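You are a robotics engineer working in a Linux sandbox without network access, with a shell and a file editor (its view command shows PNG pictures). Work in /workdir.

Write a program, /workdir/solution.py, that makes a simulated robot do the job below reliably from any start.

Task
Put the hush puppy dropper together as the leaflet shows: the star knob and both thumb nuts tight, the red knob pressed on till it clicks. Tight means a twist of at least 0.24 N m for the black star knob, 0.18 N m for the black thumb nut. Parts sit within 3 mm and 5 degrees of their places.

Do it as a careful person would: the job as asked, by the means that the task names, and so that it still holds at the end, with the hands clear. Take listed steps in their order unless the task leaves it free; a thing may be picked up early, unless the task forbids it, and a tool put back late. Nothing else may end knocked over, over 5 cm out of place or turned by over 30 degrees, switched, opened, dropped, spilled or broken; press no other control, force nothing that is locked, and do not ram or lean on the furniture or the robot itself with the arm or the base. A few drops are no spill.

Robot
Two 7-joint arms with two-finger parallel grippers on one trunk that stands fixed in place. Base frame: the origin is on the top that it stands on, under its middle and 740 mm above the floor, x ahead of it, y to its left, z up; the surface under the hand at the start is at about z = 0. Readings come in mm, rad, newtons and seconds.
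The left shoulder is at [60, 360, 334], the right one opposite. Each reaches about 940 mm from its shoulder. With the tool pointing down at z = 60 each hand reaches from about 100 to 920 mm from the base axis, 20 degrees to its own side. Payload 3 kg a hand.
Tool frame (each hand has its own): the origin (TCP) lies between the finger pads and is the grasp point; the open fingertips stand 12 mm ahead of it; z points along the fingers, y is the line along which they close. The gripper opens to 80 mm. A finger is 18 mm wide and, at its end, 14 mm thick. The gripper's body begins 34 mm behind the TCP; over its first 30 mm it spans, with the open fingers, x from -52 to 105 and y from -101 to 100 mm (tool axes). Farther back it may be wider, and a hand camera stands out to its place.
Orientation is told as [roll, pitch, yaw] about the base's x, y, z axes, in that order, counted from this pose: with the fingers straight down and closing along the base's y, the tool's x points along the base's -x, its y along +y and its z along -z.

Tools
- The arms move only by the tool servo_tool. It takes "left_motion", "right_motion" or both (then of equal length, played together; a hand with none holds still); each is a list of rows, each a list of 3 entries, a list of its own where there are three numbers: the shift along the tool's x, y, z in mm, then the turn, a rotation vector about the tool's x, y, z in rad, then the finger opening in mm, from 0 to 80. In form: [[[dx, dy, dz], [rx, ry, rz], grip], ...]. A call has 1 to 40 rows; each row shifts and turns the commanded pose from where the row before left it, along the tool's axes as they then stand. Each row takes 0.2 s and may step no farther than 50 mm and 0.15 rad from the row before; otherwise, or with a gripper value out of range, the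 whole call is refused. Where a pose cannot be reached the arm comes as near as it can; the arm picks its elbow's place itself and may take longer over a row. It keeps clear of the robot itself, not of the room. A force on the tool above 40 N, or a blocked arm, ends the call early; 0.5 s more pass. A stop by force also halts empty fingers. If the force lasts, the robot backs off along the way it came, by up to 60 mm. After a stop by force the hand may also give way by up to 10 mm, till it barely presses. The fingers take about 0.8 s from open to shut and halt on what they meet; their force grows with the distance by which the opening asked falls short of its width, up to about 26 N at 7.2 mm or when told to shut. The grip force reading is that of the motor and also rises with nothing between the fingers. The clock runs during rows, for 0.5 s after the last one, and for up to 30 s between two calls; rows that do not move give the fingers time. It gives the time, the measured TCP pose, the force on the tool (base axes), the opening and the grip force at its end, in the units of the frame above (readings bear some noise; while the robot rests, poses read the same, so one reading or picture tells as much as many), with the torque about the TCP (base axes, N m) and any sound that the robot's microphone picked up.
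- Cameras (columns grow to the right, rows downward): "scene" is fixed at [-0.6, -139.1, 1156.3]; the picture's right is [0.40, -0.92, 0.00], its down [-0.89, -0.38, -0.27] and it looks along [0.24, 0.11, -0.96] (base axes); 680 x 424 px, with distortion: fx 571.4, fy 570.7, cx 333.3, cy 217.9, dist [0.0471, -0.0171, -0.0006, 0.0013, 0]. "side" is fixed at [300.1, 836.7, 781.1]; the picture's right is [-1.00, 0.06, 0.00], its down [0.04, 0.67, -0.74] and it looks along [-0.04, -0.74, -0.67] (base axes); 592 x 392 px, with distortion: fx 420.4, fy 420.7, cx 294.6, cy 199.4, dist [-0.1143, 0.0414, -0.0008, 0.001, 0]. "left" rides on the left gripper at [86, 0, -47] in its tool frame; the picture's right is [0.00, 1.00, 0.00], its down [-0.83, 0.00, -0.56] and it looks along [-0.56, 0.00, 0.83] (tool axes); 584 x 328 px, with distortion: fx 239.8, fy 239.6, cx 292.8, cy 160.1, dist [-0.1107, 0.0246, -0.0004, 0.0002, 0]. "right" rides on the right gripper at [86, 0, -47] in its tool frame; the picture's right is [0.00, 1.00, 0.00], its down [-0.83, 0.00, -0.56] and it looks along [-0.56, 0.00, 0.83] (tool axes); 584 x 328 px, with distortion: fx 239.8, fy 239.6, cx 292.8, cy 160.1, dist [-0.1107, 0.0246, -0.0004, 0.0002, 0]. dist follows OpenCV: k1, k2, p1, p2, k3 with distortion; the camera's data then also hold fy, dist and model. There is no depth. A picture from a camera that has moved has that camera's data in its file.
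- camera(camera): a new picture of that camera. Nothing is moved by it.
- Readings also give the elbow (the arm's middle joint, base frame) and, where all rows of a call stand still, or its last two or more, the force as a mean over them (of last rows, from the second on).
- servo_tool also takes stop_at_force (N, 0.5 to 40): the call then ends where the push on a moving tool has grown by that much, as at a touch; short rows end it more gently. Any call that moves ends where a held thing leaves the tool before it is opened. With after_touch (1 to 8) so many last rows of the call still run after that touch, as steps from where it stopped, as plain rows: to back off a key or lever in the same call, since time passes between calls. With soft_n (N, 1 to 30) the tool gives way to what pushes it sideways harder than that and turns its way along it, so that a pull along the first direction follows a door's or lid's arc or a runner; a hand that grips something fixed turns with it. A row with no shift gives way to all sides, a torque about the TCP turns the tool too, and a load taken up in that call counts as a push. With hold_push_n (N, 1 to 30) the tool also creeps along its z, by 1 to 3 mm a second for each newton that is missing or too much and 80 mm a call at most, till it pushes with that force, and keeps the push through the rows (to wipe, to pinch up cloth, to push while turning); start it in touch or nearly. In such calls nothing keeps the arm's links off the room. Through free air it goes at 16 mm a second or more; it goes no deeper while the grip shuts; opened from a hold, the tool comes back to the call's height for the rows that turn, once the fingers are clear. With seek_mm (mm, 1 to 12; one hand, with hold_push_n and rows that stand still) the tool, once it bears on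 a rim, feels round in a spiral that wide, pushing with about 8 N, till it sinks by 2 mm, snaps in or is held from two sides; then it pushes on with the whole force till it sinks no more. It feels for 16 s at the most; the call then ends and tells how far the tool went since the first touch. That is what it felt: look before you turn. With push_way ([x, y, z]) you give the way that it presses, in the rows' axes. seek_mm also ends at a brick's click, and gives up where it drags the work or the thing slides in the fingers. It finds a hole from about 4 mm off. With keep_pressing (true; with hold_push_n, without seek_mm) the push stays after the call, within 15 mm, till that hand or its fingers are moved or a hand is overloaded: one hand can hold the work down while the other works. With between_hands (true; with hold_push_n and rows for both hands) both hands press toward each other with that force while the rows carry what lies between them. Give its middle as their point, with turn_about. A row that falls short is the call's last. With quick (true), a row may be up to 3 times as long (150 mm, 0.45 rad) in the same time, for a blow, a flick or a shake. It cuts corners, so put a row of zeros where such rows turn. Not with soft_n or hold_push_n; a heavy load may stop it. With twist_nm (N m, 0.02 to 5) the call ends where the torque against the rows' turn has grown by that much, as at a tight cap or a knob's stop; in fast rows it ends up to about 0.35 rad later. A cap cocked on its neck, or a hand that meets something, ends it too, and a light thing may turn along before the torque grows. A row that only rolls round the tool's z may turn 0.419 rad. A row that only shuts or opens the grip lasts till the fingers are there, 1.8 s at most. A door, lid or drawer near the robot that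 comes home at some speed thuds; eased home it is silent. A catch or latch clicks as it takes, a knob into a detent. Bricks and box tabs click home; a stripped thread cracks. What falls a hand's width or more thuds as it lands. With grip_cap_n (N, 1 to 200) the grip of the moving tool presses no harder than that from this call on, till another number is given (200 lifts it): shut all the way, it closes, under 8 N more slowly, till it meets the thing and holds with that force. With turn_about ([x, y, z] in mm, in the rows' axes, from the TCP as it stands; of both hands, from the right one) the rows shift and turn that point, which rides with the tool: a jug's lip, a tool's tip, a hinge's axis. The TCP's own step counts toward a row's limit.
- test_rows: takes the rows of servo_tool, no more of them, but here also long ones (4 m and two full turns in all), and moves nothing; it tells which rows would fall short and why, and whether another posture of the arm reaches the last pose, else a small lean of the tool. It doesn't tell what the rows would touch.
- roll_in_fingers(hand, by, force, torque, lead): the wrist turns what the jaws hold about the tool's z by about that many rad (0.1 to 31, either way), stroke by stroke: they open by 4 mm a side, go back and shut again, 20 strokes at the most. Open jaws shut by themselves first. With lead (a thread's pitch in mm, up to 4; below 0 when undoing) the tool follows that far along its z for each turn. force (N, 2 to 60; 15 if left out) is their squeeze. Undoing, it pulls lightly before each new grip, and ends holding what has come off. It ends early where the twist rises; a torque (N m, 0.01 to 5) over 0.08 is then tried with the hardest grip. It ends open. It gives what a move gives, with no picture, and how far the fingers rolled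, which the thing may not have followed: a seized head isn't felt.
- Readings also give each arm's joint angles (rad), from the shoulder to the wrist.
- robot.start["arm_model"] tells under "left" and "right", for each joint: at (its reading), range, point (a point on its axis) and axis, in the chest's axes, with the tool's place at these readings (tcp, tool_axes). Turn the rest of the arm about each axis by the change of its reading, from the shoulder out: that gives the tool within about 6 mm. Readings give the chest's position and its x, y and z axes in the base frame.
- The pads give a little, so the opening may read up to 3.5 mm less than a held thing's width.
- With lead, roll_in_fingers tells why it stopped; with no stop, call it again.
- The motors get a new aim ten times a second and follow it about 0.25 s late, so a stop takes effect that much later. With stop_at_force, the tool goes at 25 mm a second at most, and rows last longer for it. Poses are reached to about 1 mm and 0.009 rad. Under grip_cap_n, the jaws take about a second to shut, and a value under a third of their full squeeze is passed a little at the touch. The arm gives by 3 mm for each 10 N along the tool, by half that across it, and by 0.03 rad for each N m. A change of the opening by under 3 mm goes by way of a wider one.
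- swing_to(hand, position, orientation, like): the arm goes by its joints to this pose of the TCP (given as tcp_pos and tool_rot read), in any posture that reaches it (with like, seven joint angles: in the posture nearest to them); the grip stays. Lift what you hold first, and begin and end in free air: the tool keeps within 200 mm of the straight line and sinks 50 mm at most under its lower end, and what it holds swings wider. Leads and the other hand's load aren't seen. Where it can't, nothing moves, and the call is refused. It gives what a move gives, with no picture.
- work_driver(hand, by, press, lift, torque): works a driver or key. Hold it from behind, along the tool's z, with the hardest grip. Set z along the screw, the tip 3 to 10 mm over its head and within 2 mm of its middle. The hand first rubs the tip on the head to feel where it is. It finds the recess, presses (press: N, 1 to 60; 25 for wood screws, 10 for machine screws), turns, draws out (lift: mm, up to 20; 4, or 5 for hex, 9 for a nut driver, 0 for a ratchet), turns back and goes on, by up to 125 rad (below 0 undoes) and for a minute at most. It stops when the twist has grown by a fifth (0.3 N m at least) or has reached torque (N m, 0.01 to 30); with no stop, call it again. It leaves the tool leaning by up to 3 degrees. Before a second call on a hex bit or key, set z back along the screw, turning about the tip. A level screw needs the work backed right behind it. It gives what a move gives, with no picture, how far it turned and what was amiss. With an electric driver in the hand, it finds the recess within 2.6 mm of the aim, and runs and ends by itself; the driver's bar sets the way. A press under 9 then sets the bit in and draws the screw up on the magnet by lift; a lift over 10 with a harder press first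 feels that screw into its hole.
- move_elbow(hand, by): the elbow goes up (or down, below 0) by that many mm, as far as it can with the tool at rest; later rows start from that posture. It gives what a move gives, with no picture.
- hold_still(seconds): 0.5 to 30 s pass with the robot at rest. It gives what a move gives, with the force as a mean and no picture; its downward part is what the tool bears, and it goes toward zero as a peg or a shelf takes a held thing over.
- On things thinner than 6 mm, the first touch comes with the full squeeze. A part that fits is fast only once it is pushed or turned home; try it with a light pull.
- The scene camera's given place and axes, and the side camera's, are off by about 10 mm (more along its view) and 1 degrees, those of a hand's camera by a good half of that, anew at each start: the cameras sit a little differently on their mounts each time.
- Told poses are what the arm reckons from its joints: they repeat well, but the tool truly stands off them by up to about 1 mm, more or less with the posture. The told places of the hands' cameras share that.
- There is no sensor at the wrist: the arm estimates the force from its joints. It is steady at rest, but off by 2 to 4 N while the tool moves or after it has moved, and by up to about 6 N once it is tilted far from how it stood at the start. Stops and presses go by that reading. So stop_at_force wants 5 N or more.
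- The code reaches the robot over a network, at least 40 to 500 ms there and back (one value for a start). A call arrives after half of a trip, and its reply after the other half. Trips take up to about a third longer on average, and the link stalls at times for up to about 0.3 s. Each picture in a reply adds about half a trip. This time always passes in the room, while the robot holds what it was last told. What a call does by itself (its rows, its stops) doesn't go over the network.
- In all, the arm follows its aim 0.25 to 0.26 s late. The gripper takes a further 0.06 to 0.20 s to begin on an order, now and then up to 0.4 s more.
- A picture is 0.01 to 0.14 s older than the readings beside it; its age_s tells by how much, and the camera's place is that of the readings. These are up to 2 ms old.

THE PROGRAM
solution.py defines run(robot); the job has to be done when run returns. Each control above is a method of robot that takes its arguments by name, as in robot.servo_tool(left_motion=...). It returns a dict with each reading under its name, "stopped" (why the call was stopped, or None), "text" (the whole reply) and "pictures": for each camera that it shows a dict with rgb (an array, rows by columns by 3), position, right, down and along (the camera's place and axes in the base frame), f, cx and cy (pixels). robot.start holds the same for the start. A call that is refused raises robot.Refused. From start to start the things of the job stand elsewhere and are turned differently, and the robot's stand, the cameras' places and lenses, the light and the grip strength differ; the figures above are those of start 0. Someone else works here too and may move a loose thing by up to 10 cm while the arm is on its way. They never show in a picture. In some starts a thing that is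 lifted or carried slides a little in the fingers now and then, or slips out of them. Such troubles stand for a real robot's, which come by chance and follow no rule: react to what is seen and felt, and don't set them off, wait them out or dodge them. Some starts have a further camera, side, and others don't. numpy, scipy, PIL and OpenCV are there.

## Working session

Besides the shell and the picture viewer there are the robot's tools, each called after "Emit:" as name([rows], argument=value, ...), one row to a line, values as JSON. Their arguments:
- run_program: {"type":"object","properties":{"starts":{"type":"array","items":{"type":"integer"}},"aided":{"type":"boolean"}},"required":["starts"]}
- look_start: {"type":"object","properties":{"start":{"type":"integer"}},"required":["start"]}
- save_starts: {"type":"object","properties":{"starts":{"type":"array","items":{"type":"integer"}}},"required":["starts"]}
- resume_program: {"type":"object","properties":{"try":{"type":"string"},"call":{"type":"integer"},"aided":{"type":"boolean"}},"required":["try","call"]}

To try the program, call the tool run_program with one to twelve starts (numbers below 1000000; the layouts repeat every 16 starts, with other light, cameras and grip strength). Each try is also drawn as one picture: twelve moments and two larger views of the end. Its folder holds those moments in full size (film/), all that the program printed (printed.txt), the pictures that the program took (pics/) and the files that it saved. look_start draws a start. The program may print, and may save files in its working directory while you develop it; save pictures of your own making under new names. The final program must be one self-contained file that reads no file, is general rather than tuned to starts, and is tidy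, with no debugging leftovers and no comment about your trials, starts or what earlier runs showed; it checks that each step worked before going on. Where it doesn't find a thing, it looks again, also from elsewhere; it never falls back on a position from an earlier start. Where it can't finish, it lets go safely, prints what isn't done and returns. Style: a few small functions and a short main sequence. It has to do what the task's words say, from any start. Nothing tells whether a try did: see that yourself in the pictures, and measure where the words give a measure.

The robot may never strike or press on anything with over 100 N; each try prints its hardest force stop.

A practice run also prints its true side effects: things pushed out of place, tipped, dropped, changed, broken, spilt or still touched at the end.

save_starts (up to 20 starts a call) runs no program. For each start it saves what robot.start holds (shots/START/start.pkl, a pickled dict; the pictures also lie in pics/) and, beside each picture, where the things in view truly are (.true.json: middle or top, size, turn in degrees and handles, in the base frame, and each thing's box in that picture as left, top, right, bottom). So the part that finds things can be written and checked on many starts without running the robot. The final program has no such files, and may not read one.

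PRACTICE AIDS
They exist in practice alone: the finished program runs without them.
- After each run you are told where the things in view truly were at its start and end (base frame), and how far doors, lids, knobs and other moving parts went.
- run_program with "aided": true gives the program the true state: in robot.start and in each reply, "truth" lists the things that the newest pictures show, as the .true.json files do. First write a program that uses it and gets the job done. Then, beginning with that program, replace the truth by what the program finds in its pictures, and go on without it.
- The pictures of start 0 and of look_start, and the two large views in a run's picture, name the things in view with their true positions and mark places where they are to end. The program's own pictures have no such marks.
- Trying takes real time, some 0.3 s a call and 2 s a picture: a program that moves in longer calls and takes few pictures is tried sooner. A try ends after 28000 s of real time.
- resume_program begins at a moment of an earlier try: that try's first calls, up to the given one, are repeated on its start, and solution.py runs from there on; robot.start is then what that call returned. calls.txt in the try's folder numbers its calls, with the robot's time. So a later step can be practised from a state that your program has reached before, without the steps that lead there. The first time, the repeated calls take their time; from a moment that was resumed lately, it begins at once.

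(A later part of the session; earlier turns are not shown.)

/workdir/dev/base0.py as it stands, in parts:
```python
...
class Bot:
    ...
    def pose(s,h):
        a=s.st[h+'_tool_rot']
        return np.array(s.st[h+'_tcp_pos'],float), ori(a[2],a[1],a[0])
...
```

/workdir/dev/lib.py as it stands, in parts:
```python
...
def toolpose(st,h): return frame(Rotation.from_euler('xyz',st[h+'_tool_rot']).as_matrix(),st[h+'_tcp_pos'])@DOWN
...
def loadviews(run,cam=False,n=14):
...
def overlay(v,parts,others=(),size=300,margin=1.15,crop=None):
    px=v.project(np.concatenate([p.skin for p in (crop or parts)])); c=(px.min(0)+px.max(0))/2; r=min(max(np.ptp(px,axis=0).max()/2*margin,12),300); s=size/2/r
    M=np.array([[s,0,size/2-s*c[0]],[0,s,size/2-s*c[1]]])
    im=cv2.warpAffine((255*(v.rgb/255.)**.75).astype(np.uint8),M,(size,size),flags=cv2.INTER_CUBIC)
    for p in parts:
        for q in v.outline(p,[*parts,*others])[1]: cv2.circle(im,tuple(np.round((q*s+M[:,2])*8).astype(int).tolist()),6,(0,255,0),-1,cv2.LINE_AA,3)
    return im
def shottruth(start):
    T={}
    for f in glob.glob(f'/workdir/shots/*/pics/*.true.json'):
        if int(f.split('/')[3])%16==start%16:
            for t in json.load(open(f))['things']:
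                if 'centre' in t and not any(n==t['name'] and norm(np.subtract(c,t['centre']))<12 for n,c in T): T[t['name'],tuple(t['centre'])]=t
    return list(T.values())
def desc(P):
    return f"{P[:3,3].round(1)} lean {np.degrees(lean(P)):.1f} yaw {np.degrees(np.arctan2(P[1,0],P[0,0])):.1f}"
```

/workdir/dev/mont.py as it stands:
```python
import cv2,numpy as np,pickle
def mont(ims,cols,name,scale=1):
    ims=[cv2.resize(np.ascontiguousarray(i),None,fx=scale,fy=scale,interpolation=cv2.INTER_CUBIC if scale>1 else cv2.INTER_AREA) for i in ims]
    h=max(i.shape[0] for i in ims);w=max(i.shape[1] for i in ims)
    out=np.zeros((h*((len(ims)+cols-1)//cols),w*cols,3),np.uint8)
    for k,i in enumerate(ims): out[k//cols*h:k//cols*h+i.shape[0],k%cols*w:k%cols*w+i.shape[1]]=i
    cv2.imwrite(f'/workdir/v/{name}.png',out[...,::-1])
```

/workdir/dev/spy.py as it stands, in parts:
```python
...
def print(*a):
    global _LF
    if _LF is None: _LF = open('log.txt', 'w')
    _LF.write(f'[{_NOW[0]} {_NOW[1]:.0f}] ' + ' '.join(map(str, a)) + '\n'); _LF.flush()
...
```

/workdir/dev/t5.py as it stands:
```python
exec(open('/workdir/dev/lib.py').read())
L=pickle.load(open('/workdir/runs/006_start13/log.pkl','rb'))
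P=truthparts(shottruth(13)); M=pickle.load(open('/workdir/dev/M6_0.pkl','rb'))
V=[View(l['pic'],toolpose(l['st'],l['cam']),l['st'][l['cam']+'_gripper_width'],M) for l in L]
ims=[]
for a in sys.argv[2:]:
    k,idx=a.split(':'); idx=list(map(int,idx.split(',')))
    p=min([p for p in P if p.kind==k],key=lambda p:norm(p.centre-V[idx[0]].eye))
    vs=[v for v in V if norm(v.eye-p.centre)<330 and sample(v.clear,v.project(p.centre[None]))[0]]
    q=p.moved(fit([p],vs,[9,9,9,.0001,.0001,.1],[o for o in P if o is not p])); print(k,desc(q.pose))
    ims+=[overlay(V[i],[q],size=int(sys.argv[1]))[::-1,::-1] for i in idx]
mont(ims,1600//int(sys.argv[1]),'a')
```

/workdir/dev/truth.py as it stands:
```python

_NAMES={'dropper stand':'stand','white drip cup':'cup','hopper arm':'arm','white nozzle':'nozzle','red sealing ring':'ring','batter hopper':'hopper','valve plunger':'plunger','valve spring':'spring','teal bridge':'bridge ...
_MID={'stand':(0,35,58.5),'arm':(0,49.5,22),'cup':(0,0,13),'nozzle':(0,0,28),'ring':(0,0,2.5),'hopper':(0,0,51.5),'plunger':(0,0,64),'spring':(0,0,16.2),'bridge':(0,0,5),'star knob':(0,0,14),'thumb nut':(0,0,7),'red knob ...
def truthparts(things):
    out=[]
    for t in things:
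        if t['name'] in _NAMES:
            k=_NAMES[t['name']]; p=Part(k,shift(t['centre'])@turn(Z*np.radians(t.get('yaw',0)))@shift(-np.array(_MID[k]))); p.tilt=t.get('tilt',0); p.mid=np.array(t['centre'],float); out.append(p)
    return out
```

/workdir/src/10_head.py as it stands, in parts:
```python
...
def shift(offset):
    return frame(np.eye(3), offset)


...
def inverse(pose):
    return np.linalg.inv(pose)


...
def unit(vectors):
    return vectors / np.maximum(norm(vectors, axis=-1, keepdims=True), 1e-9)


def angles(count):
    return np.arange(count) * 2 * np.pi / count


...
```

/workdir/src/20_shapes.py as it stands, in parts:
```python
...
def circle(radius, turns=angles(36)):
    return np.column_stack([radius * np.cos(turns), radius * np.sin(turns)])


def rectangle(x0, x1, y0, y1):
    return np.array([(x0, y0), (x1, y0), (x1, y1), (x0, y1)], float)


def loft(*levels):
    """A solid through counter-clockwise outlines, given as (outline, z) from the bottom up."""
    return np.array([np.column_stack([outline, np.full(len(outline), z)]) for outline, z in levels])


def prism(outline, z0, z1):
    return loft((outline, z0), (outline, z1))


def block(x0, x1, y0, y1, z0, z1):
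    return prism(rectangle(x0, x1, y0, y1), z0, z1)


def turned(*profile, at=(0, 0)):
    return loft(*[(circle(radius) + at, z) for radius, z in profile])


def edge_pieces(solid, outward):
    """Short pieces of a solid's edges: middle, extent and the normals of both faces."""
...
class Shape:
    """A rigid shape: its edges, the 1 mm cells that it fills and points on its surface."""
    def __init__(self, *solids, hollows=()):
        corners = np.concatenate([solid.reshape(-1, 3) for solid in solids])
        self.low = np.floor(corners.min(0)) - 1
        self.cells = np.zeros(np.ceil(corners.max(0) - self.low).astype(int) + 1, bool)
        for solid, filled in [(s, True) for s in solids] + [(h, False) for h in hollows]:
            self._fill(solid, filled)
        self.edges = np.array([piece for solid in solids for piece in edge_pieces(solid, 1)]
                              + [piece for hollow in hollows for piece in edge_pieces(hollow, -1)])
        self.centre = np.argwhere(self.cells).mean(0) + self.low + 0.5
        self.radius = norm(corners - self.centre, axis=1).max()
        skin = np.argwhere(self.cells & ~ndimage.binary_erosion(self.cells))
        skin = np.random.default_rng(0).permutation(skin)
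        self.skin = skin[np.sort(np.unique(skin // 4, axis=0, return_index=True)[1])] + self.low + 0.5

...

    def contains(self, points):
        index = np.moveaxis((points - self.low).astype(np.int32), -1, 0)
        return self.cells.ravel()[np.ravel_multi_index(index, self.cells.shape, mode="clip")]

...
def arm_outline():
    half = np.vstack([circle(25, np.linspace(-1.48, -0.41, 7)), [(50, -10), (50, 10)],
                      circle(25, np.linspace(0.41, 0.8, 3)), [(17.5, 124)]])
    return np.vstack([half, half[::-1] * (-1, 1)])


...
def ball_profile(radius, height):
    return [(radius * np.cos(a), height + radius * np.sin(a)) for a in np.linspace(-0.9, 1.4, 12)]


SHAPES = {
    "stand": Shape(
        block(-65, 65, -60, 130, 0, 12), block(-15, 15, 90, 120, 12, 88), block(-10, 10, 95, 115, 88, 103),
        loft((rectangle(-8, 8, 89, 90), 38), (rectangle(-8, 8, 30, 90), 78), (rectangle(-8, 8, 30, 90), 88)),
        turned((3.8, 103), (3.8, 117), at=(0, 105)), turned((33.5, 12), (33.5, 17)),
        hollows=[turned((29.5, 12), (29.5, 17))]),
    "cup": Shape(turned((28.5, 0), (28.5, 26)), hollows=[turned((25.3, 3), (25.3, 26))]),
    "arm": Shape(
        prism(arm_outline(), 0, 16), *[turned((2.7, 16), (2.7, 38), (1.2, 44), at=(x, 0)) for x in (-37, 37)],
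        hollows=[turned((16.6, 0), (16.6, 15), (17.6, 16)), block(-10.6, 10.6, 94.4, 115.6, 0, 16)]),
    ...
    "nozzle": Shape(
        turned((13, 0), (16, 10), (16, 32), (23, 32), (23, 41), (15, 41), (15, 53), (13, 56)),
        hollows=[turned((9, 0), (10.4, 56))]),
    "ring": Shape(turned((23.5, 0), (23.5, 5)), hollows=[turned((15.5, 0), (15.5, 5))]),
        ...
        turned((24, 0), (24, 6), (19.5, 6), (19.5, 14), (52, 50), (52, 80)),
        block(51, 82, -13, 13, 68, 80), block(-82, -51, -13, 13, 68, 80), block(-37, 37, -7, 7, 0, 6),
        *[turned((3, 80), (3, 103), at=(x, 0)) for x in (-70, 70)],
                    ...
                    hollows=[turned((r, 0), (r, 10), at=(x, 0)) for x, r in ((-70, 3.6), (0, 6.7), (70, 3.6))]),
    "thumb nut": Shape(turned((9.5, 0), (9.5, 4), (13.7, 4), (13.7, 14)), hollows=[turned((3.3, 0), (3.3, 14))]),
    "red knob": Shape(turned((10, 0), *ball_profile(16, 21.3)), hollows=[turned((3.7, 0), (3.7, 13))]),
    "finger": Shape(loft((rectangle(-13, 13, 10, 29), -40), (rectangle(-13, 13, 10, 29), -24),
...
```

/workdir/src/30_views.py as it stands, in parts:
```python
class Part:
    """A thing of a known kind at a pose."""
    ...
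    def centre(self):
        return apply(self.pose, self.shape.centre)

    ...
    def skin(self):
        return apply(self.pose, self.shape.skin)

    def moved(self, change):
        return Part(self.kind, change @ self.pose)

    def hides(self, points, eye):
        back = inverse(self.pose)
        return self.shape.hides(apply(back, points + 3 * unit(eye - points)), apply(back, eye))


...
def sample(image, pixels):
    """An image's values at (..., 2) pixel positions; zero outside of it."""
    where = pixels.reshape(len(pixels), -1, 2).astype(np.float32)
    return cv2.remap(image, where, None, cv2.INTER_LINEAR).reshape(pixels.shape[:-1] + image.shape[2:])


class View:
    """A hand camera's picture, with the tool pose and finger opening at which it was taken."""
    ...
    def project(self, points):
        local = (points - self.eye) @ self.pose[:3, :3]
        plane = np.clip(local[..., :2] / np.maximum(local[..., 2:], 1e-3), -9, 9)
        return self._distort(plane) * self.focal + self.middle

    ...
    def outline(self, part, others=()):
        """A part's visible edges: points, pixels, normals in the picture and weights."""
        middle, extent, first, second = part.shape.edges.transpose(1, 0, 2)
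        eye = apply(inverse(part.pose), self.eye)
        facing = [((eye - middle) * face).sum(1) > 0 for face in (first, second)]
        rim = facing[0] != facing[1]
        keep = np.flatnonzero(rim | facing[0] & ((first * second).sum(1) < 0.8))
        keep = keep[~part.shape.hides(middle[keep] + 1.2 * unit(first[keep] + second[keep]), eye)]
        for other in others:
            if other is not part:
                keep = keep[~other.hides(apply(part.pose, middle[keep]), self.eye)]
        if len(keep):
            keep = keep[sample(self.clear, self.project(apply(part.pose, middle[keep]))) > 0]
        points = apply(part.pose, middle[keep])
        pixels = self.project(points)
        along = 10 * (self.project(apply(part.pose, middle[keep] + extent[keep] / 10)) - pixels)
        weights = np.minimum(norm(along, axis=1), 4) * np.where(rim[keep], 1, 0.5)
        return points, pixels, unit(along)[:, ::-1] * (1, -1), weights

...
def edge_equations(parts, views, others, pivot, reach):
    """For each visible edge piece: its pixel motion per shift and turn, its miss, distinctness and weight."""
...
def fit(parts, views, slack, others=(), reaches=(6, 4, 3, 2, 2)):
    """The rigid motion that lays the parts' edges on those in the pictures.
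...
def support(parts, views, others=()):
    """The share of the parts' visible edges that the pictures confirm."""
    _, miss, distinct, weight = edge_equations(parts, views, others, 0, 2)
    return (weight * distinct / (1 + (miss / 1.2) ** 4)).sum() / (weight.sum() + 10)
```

View /workdir/v/a.png

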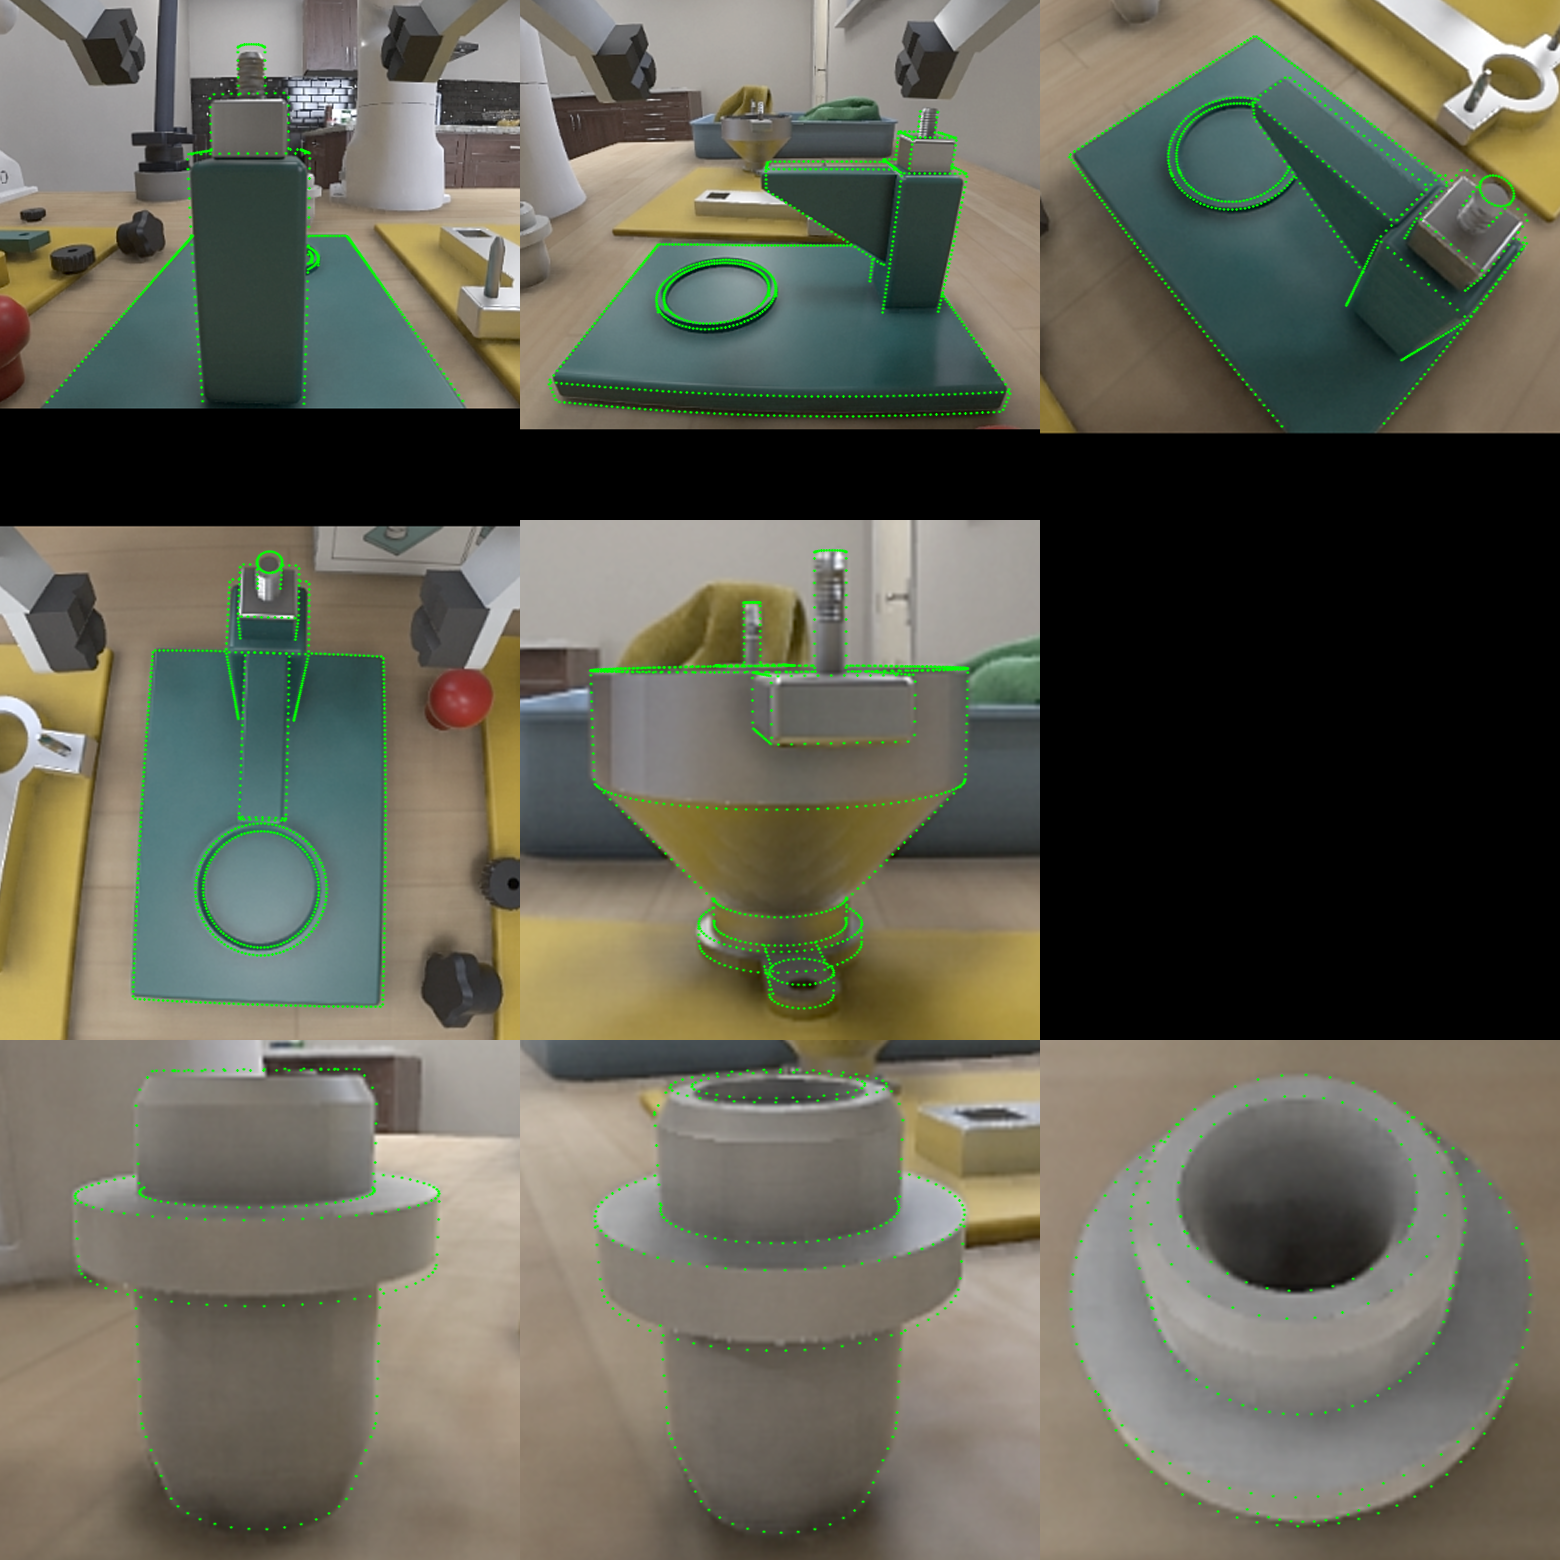

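```bash
cd /workdir && python3 - <<'E'
s=open('src/20_shapes.py').read()
s=s.replace('''def turned(*profile''','''def bevelled(x0, x1, y0, y1, z0, z1, bevel):
    inner = rectangle(x0 + bevel, x1 - bevel, y0 + bevel, y1 - bevel).repeat(2, axis=0)
    out = -np.roll(circle(bevel, angles(4)).repeat(2, axis=0), -1, axis=0)
    return loft((inner + out / 100, z0), (inner + out, z0 + bevel), (inner + out, z1 - bevel), (inner + out / 100, z1))


def turned(*profile''')
open('src/20_shapes.py','w').write(s)
E
cat > dev/dims.py <<'E'
def tune(kind,make,par,items,rounds=3,fixz=True):
    # items: list of [part, views, others]
    def score(par):
        SHAPES[kind]=make(**par); a=b=0
        for p,vs,o in items:
            _,miss,d,w=edge_equations([Part(kind,p.pose)],vs,o,0,3)
            a+=(w*d/(1+(miss/.8)**2)).sum(); b+=w.sum()
        return a/b
    for step in ([1,1,.5,.5,.2,.2]):
        score(par)
        for it in items:
            p=Part(kind,it[0].pose); it[0]=p.moved(fit([p],it[1],it[3] if len(it)>3 else [9,9,.001 if fixz else 9,.0001,.0001,.1],it[2],(3,2,2)))
        best=score(par)
        for k in par:
            for sg in(1,-1):
                q=dict(par); q[k]=round(par[k]+sg*step,2)
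                try: s=score(q)
                except Exception: continue
                if s>best: best,par=s,q; break
    score(par); print(kind,'%.3f'%best,par,[desc(i[0].pose) for i in items][:2],flush=True)
    return par
E
cat > dev/t6.py <<'E'
exec(open('/workdir/dev/lib.py').read()); exec(open('/workdir/dev/dims.py').read())
L=pickle.load(open('/workdir/runs/006_start13/log.pkl','rb'))
P=truthparts(shottruth(13)); M=pickle.load(open('/workdir/dev/M6_0.pkl','rb'))
V=[View(l['pic'],toolpose(l['st'],l['cam']),l['st'][l['cam']+'_gripper_width'],M) for l in L]
def item(k,idx,z):
    p=min([p for p in P if p.kind==k],key=lambda p:norm(p.centre-V[idx[0]].eye)); o=[q for q in P if q is not p and norm(q.centre-p.centre)<120]
    p.pose[2,3]=z+.35
    return [[p,[V[i] for i in idx],o]]
if sys.argv[1]=='0':
  tune('stand',lambda b,bb,pt,pb,gt,w,gy,g0,g1,ro,ri,rh,pw,st,sr:Shape(bevelled(-65,65,-60,130,0,b,bb),bevelled(-15,15,90,120,b-2,pt,pb),bevelled(-pw,pw,105-pw,105+pw,pt-1,gt,.5),
        loft((rectangle(-w,w,89,90),g0),(rectangle(-w,w,gy,90),g1),(rectangle(-w,w,gy,90),pt)),turned((sr,gt),(sr,st-1),(sr-1,st),at=(0,105)),turned((ro,b),(ro,rh)),hollows=[turned((ri,b),(ri,rh))]),
        dict(b=14,bb=1.6,pt=88,pb=1.2,gt=103,w=8,gy=30,g0=38,g1=80,ro=33.5,ri=29.5,rh=19,pw=10,st=117,sr=3.8),item('stand',[19,20,21,22,23,24,25,1,2,3],0))
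else:
  tune('nozzle',lambda r0,h0,r1,f0,f1,rf,rs,c,rc,ri:Shape(turned((r0,0),(r1,h0),(r1,f0),(rf,f0),(rf,f1),(rs,f1),(rs,c),(rc,56)),hollows=[turned((9,0),(ri,56))]),
        dict(r0=13,h0=10,r1=16,f0=34,f1=42,rf=23,rs=15,c=53,rc=13,ri=10.4),item('nozzle',[26,27,28],0))
  tune('thumb nut',lambda r0,h0,r1,ri:Shape(turned((r0,0),(r0,h0),(r1,h0),(r1,14)),hollows=[turned((ri,0),(ri,14))]),dict(r0=9.5,h0=4,r1=13.7,ri=3.3),item('thumb nut',[18,11,12,13,19,9],8))
  tune('red knob',lambda r0,R,h,a:Shape(turned((r0,0),(r0,h-np.sqrt(R*R-r0*r0)),*[(R*np.cos(t),h+R*np.sin(t)) for t in np.linspace(-.7,1.4,11)])),dict(r0=10,R=16,h=22,a=0),item('red knob',[16,17,7,22],0))
  tune('plunger',lambda a,b,c,d,e,f,g,h,i,j,k:Shape(turned((6,0),(9,6),(9,18),(a,19),(a,b),(c,d),(e,d),(e,f),(g,f),(g,h),(e,h),(e,i),(j,i),(j,k),(2,128))),dict(a=14,b=26,c=7,d=34,e=6,f=55,g=10.5,h=59,i=116,j=3.5,k=125),item('plunger',[6,7,8,16,17],8))
  def ao(R,w,e,lw,ll):
    half=np.vstack([circle(R,np.linspace(-1.48,-np.arcsin(lw/R),7)),[(ll,-lw),(ll,lw)],circle(R,np.linspace(np.arcsin(lw/R),np.arccos(w/R),3)),[(w,e)]]); return np.vstack([half,half[::-1]*(-1,1)])
  tune('arm',lambda R,w,e,lw,ll,t,px,pr,ph,rb,rc,s:Shape(prism(ao(R,w,e,lw,ll),0,t),*[turned((pr,t),(pr,ph),(1.2,44),at=(x,0)) for x in(-px,px)],hollows=[turned((rb,0),(rb,t-1),(rc,t)),block(-s,s,105-s,105+s,0,t)]),
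       dict(R=25,w=17.5,e=124,lw=10,ll=50,t=16,px=37,pr=2.7,ph=38,rb=16.6,rc=17.6,s=10.6),item('arm',[29,30,31,32],8))
E
export OMP_NUM_THREADS=1 OPENBLAS_NUM_THREADS=1; (time python3 dev/t6.py 0) 2>&1 | head -3 & python3 dev/t6.py 1; wait
```

```text
nozzle 0.570 {'r0': 12.7, 'h0': 9.8, 'r1': 15.8, 'f0': 34, 'f1': 42.2, 'rf': 23, 'rs': 15, 'c': 53.2, 'rc': 13.5, 'ri': 10.2} ['[183.7 207.3   0.4] lean 0.0 yaw -146.7']
thumb nut 0.308 {'r0': 11.0, 'h0': 5.7, 'r1': 11.4, 'ri': 0.1} ['[ 163.  -118.7    8.4] lean 0.0 yaw 109.0']
red knob 0.631 {'r0': 10.7, 'R': 15.7, 'h': 23.5, 'a': 0} ['[432.6  61.4   0.4] lean 0.0 yaw -62.0']
plunger 0.522 {'a': 12, 'b': 26, 'c': 6, 'd': 34, 'e': 6, 'f': 56, 'g': 11.0, 'h': 60, 'i': 116.0, 'j': 3.5, 'k': 125.0} ['[445.    0.1   8.4] lean 0.0 yaw -91.3']
arm 0.624 {'R': 26, 'w': 17.7, 'e': 123.5, 'lw': 9.7, 'll': 48.5, 't': 16, 'px': 38.2, 'pr': 1.7, 'ph': 37.1, 'rb': 16.9, 'rc': 17.6, 's': 10.8} ['[410.2 311.    8.4] lean 0.0 yaw 81.0']
stand 0.594 {'b': 14.7, 'bb': 0.6, 'pt': 88, 'pb': 2.6, 'gt': 103.5, 'w': 7, 'gy': 28, 'g0': 41.4, 'g1': 80, 'ro': 31.0, 'ri': 31.0, 'rh': 22.0, 'pw': 9.8, 'st': 117.3, 'sr': 3.8} ['[332.9 170.2   0.4] lean 0.0 yaw -92.6']

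real	0m39.070s
```

```bash
cd /workdir && python3 - <<'E'
s=open('src/20_shapes.py').read()
a=s.index('    "stand": Shape('); b=s.index('    "cup"')
s=s[:a]+'''    "stand": Shape(
        bevelled(-65, 65, -60, 130, 0, 15, 1.2), bevelled(-15, 15, 90, 120, 12, 88, 1.8),
        block(-9.8, 9.8, 95.2, 114.8, 88, 103.4), turned((3.8, 103), (3.8, 116.2), (2.8, 117.2), at=(0, 105)),
        loft((rectangle(-7, 7, 89, 90), 41), (rectangle(-7, 7, 28, 90), 80), (rectangle(-7, 7, 28, 90), 88)),
        turned((34, 15), (34, 20)), hollows=[turned((30, 15), (30, 20))]),
'''+s[b:]
s=s.replace("turned((13, 0), (16, 10), (16, 32), (23, 32), (23, 41), (15, 41), (15, 53), (13, 56))","turned((12.7, 0), (15.9, 10), (15.9, 34), (23, 34), (23, 42), (15, 42), (15, 53), (13.4, 56))").replace("(10.4, 56)","(10.2, 56)")
s=s.replace("circle(25, np.linspace(-1.48, -0.41, 7)), [(50, -10), (50, 10)]","circle(26, np.linspace(-1.48, -0.39, 7)), [(49.6, -9.8), (49.6, 9.8)]").replace("circle(25, np.linspace(0.41, 0.8, 3)), [(17.5, 124)]","circle(26, np.linspace(0.39, 0.82, 3)), [(17.7, 123.6)]")
s=s.replace("(-37, 37)","(-38, 38)").replace("block(-37, 37,","block(-38, 38,")
open('src/20_shapes.py','w').write(s)
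s=open('dev/t5.py').read()
s=s.replace("key=lambda p:norm(p.centre-V[idx[0]].eye))","key=lambda p:norm(V[idx[0]].project(p.centre)-V[0].middle))")
s=s.replace("    ims+=[overlay(V[i],[q],size=int(sys.argv[1]))","    ims+=[overlay(V[i],[q],size=int(sys.argv[1]),margin=1.3 if k=='stand' else 1.15,crop=[Part('cup',q.pose@shift(8*Z))] if k=='stand' else None)")
open('dev/t5.py','w').write(s)
E
python3 dev/t5.py 400 stand:20,21,22 cup:15 'thumb nut:18' 'thumb nut:11,12,13' 'red knob:16,17' spring:14 plunger:6 arm:29,30,31,32
```

```text
stand [332.9 170.    0.6] lean 0.0 yaw -92.5
cup [ 330.2 -282.9    0.6] lean 0.0 yaw -173.1
thumb nut [332.9  38.1   8.3] lean 0.0 yaw -14.7
thumb nut [332.9  38.1   8.3] lean 0.0 yaw -14.7
red knob [432.4  61.3   1.6] lean 0.0 yaw -61.7
spring [ 230.3 -173.1    7.8] lean 0.0 yaw 177.1
plunger [445.1   0.2   9.2] lean 0.0 yaw -90.2
arm [410.4 311.1   8.3] lean 0.0 yaw 81.1
```

View /workdir/v/a.png

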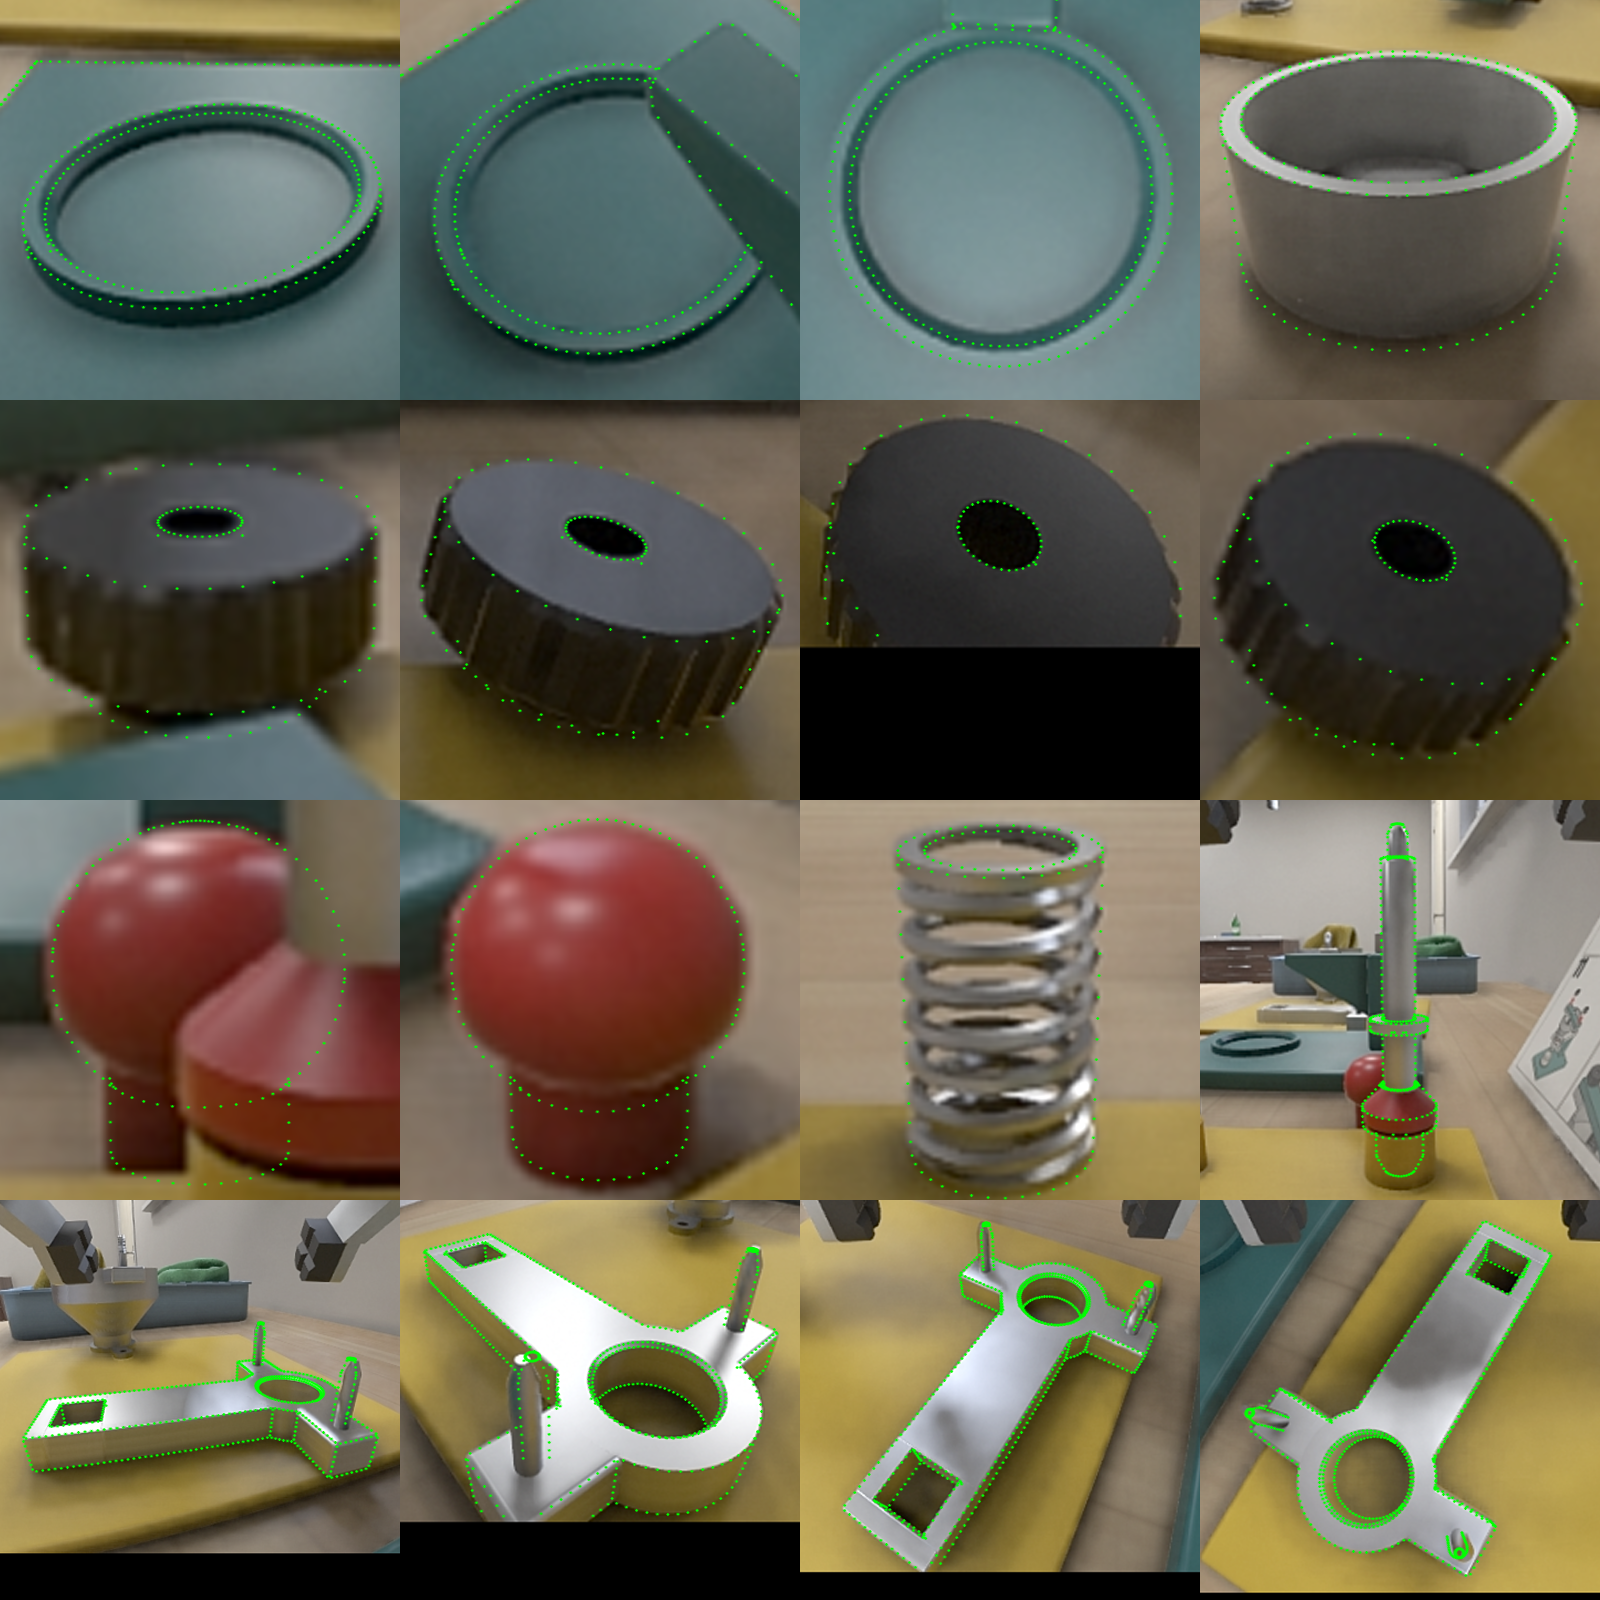

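```bash
cd /workdir && python3 - <<'E'
s=open('src/20_shapes.py').read()
s=s.replace("hollows=[turned((30, 15), (30, 20))]","hollows=[turned((28, 15), (31, 20))]")
s=s.replace("Shape(turned((28.5, 0), (28.5, 26)), hollows=[turned((25.3, 3), (25.3, 26))])","Shape(turned((26.5, 0), (28.5, 26)), hollows=[turned((23.7, 3), (25.4, 26))])")
s=s.replace("turned((9.5, 0), (9.5, 4), (13.7, 4), (13.7, 14))","turned((8.7, 0), (8.7, 4), (13.6, 4), (13.8, 9), (13.3, 14))")
s=s.replace("turned((10, 0), *ball_profile(16, 21.3))","turned((10.4, 0), *ball_profile(16, 22.4))").replace("np.linspace(-0.9, 1.4, 12)","np.linspace(-0.86, 1.25, 11)")
s=s.replace("(-38, 38)","(-38.8, 38.8)")
s=s.replace('''        self.edges = np.array([piece for solid in solids for piece in edge_pieces(solid, 1)]
                              + [piece for hollow in hollows for piece in edge_pieces(hollow, -1)])
''','''        self.edges = self._exposed([piece for solid in solids for piece in edge_pieces(solid, 1)]
                                   + [piece for hollow in hollows for piece in edge_pieces(hollow, -1)])
''')
s=s.replace('''    def contains(self''','''    def _exposed(self, pieces):
        """The edge pieces that are not buried, each with a point in the air beside it."""
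        middle, extent, first, second = np.array(pieces).transpose(1, 0, 2)
        first[self.contains(middle + 1.2 * unit(first + second))] *= -1
        beside = middle + 1.2 * unit(first + second)
        return np.array([middle, extent, first, second, beside])[:, ~self.contains(beside)]

    def contains(self''')
open('src/20_shapes.py','w').write(s)
s=open('src/30_views.py').read()
s=s.replace("middle, extent, first, second = part.shape.edges.transpose(1, 0, 2)","middle, extent, first, second, beside = part.shape.edges")
s=s.replace("hides(middle[keep] + 1.2 * unit(first[keep] + second[keep]), eye)","hides(beside[keep], eye)")
open('src/30_views.py','w').write(s)
E
cat > dev/t7.py <<'E'
exec(open('/workdir/dev/lib.py').read())
from collections import defaultdict
S=defaultdict(list)
for s in (0,1,3,4,5,7,8,9,11,12,13,15):
    V=loadviews(f'007_start{s}'); P=truthparts(shottruth(s)); 
    out=[]
    for h in('left','right'):
        D=[]
        for p in P:
            if p.tilt>4 or p.kind in('star knob',): continue
            vs=[v for v in V if v.side==h and sample(v.clear,v.project(p.centre[None]))[0]]
            if len(vs)<3: continue
            q=p.moved(fit([p],vs,[9,9,9,.001,.001,.1],[o for o in P if o is not p and norm(o.centre-p.centre)<150],(3,2,2)))
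            D.append(q.centre-p.centre); S[p.kind].append([*D[-1],support([q],vs)])
        v=[v for v in V if v.side==h][0]
        out+=[h[0],np.median(D,0).round(1),np.std(D,0).round(1),(inverse(v.tool)@v.pose)[:3,3].round(1)]
    print(s,len(P),*out,flush=True)
for k in S: print(k,np.median(S[k],0),np.std(S[k],0))
E
python3 dev/t7.py
```

```text
0 13 l [ 0.2 -0.5 -0.1] [0.3 0.4 0.9] [ 88.2   1.9 -47.1] r [-0.   0.2 -0.5] [0.3 0.2 0.8] [ 84.3   6.5 -49.1]
1 13 l [0.8 0.2 0.3] [0.4 0.5 0.7] [ 84.8  -0.6 -38.7] r [-0.2 -0.2 -0.5] [0.3 0.2 0.6] [ 88.4   1.4 -53.8]
3 13 l [-0.1  0.1  0.2] [0.3 0.3 0.6] [ 80.4   1.7 -47.1] r [-0.   0.   0.2] [0.4 0.6 0.7] [ 85.8   5.3 -59.9]
4 13 l [-0.2  0.1 -0.5] [0.3 0.2 0.5] [ 82.9   5.1 -50.3] r [0.5 0.6 0.9] [0.1 0.3 0.8] [ 88.2   1.2 -50.8]
5 13 l [-0.1 -0.1 -0.1] [0.5 0.4 1.1] [ 85.4  -2.4 -36.2] r [0.4 0.3 0.2] [0.5 0.5 0.7] [ 85.1   0.6 -43. ]
7 13 l [-0.6 -0.1  0.1] [0.4 0.3 0.7] [ 77.1   7.6 -46.7] r [0.  0.3 0.1] [0.2 0.3 0.6] [ 77.   -5.6 -37.1]
8 13 l [-0.4 -0.1 -1.4] [0.4 0.4 0.7] [ 82.9  -1.6 -35.5] r [-0.2  0.2  0.2] [0.5 0.4 0.5] [ 87.7  -0.4 -49.1]
9 13 l [ 0.5 -0.1  0.9] [0.6 0.3 0.7] [ 88.1  -1.  -44. ] r [0.  0.4 0.4] [0.2 0.3 1.4] [ 85.    5.7 -42.1]
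11 13 l [-0.2  0.2  0.1] [0.5 0.6 1. ] [ 86.9  -1.4 -43.6] r [ 0.   0.2 -0.9] [0.4 0.4 0.9] [ 82.3  -2.5 -47.7]
12 13 l [-0.6  0.9 -1.1] [0.8 0.6 1.6] [ 84.4   0.7 -37.8] r [-0.5 -0.  -0.8] [0.4 0.3 0.8] [ 80.2  -2.4 -43.7]
13 13 l [ 0.5 -0.2 -0.6] [0.3 0.3 0.9] [ 87.6   5.8 -51. ] r [-0.   0.3 -0.4] [0.3 0.4 0.7] [ 89.7   0.1 -49. ]
15 13 l [ 0.2 -0.  -2. ] [0.4 0.4 0.6] [ 85.7  -4.1 -43.3] r [-0.5 -0.2  0.4] [0.6 0.5 0.9] [ 82.1   2.  -39.1]
stand [-0.06  0.26 -0.78  0.65] [0.41 0.54 0.71 0.04]
arm [ 0.05 -0.37  0.18  0.7 ] [0.75 0.58 0.91 0.03]
nozzle [-0.21  0.06  0.34  0.64] [0.73 0.4  1.07 0.06]
ring [-0.13  0.26 -0.45  0.69] [0.37 0.28 0.82 0.04]
hopper [ 0.11  0.57 -1.54  0.56] [0.5  0.75 0.99 0.05]
plunger [0.05 0.08 1.18 0.57] [0.44 0.34 0.96 0.05]
spring [-0.06 -0.04 -0.03  0.62] [0.65 0.47 1.07 0.06]
bridge [ 0.02 -0.02 -0.16  0.77] [0.41 0.4  0.74 0.03]
thumb nut [ 0.06 -0.09 -0.49  0.83] [0.49 0.41 0.88 0.04]
cup [-0.11  0.28  0.95  0.77] [0.43 0.35 0.84 0.06]
red knob [-0.31  0.2   0.08  0.79] [0.46 0.39 0.68 0.06]
```

```bash
cd /workdir && cat > dev/t8.py <<'E'
exec(open('/workdir/dev/lib.py').read())
cols={'stand':(0,160,160),'bridge':(0,160,160),'cup':(255,255,255),'nozzle':(255,255,255),'red knob':(255,0,0),'ring':(255,0,100),'thumb nut':(80,80,255),'star knob':(80,80,255),'arm':(0,255,0),'hopper':(0,120,0),'wood':(200,120,40),'yellow':(255,255,0)}
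A=np.zeros((700,800,3),np.uint8); B=A.copy(); rng=np.random.default_rng(0)
pts=[]
for s in (0,1,3,4,5,7,8,9,11,12,13,15):
    V=loadviews(f'007_start{s}'); T=shottruth(s); P=truthparts(T); br=[p for p in P if p.kind=='bridge'][0].centre
    for h in('left','right'):
      med={}
      for v in V:
        if v.side!=h: continue
        im=np.log(cv2.GaussianBlur(v.rgb.astype(np.float32),(0,0),.8)+12)
        warm=(im[...,0]-im[...,2]>.2)&(im[...,0]-im[...,1]<.35)
        lv=np.median(im[warm][:,0])
        G={'wood':np.c_[rng.uniform(120,170,30),rng.uniform(-200,200,30),np.zeros(30)],'yellow':br*(1,1,0)+np.c_[rng.uniform(-60,140,30),rng.uniform(-110,110,30),np.full(30,8)]}
        for k,g in G.items():
            for p in P: g=g[~p.hides(g,v.eye)&(norm(g-p.centre,axis=1)>35)]
            G[k]=g
        for p in P:
            if p.tilt>5 or p.kind not in cols: continue
            g=p.skin[:200]; ok=np.ones(len(g),bool); w=unit(p.centre-v.eye)
            for d in (*v.pose[:3,:2].T,*-v.pose[:3,:2].T): ok&=p.hides(g+2.5*d+8*w,v.eye)
            G[p.kind]=g[ok][:25]
        for k,g in G.items():
            if not len(g): continue
            px=v.project(g); c=sample(im,px)[sample(v.clear,px)>0]
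            f=np.c_[c[:,0]-c[:,1],c[:,1]-c[:,2],c[:,1]-lv]
            med.setdefault(k,[]).append(f); pts+=[(k,x) for x in f]
        med.setdefault('lv',[]).append([[np.exp(lv)]])
      print(s,h[0],*[f'{k} {np.median(np.concatenate(med[k]),0).round(2)}' for k in('lv','wood','yellow','cup')],np.ptp(med['lv']).round())
for i in rng.permutation(len(pts)):
    k,x=pts[i]
    cv2.circle(A,(int(300+x[0]*400),int(550-x[1]*400)),0,cols[k]); cv2.circle(B,(int(300+(x[0]+x[1])*300),int(250-x[2]*250)),0,cols[k])
for t in np.arange(-2,2,.25):
    for I,a,b in((A,300+t*400,550-t*400),(B,300+t*300,250-t*250)): cv2.putText(I,str(t),(int(a)-8,695),0,.35,(255,255,255)); cv2.putText(I,str(t),(0,int(b)+4),0,.35,(255,255,255))
mont([A,B],2,'a')
E
python3 dev/t8.py
```

```text
0 l lv [126.3] wood [0.17 0.28 0.03] yellow [ 0.23  0.97 -0.13] cup [ 0.03  0.08 -0.2 ] 12.0
0 r lv [155.7] wood [0.17 0.24 0.08] yellow [ 0.22  0.75 -0.11] cup [ 0.01  0.02 -0.51] 17.0
1 l lv [130.79] wood [ 0.18  0.28 -0.09] yellow [ 0.22  0.97 -0.19] cup [ 0.03  0.08 -0.2 ] 18.0
1 r lv [127.33] wood [ 0.21  0.27 -0.02] yellow [0.24 0.85 0.02] cup [ 0.07  0.1  -0.18] 22.0
3 l lv [157.1] wood [ 0.2   0.24 -0.09] yellow [ 0.23  0.91 -0.16] cup [ 0.06  0.04 -0.44] 32.0
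3 r lv [138.61] wood [ 0.16  0.23 -0.05] yellow [ 0.2   0.79 -0.04] cup [ 0.04  0.05 -0.36] 40.0
4 l lv [128.35] wood [ 0.22  0.29 -0.16] yellow [ 0.24  0.99 -0.28] cup [ 0.06  0.1  -0.28] 25.0
4 r lv [124.58] wood [ 0.21  0.29 -0.04] yellow [ 0.23  0.87 -0.09] cup [ 0.05  0.1  -0.19] 28.0
5 l lv [169.78] wood [ 0.15  0.21 -0.04] yellow [ 0.18  0.95 -0.14] cup [ 0.03  0.02 -0.21] 23.0
5 r lv [169.09] wood [ 0.13  0.21 -0.01] yellow [ 0.16  0.78 -0.07] cup [-0.01  0.03 -0.22] 35.0Traceback (most recent call last):
  File "/workdir/dev/t8.py", line 29, in <module>
    print(s,h[0],*[f'{k} {np.median(np.concatenate(med[k]),0).round(2)}' for k in('lv','wood','yellow','cup')],np.ptp(med['lv']).round())
                                                   ~~~^^^
KeyError: 'cup'
```

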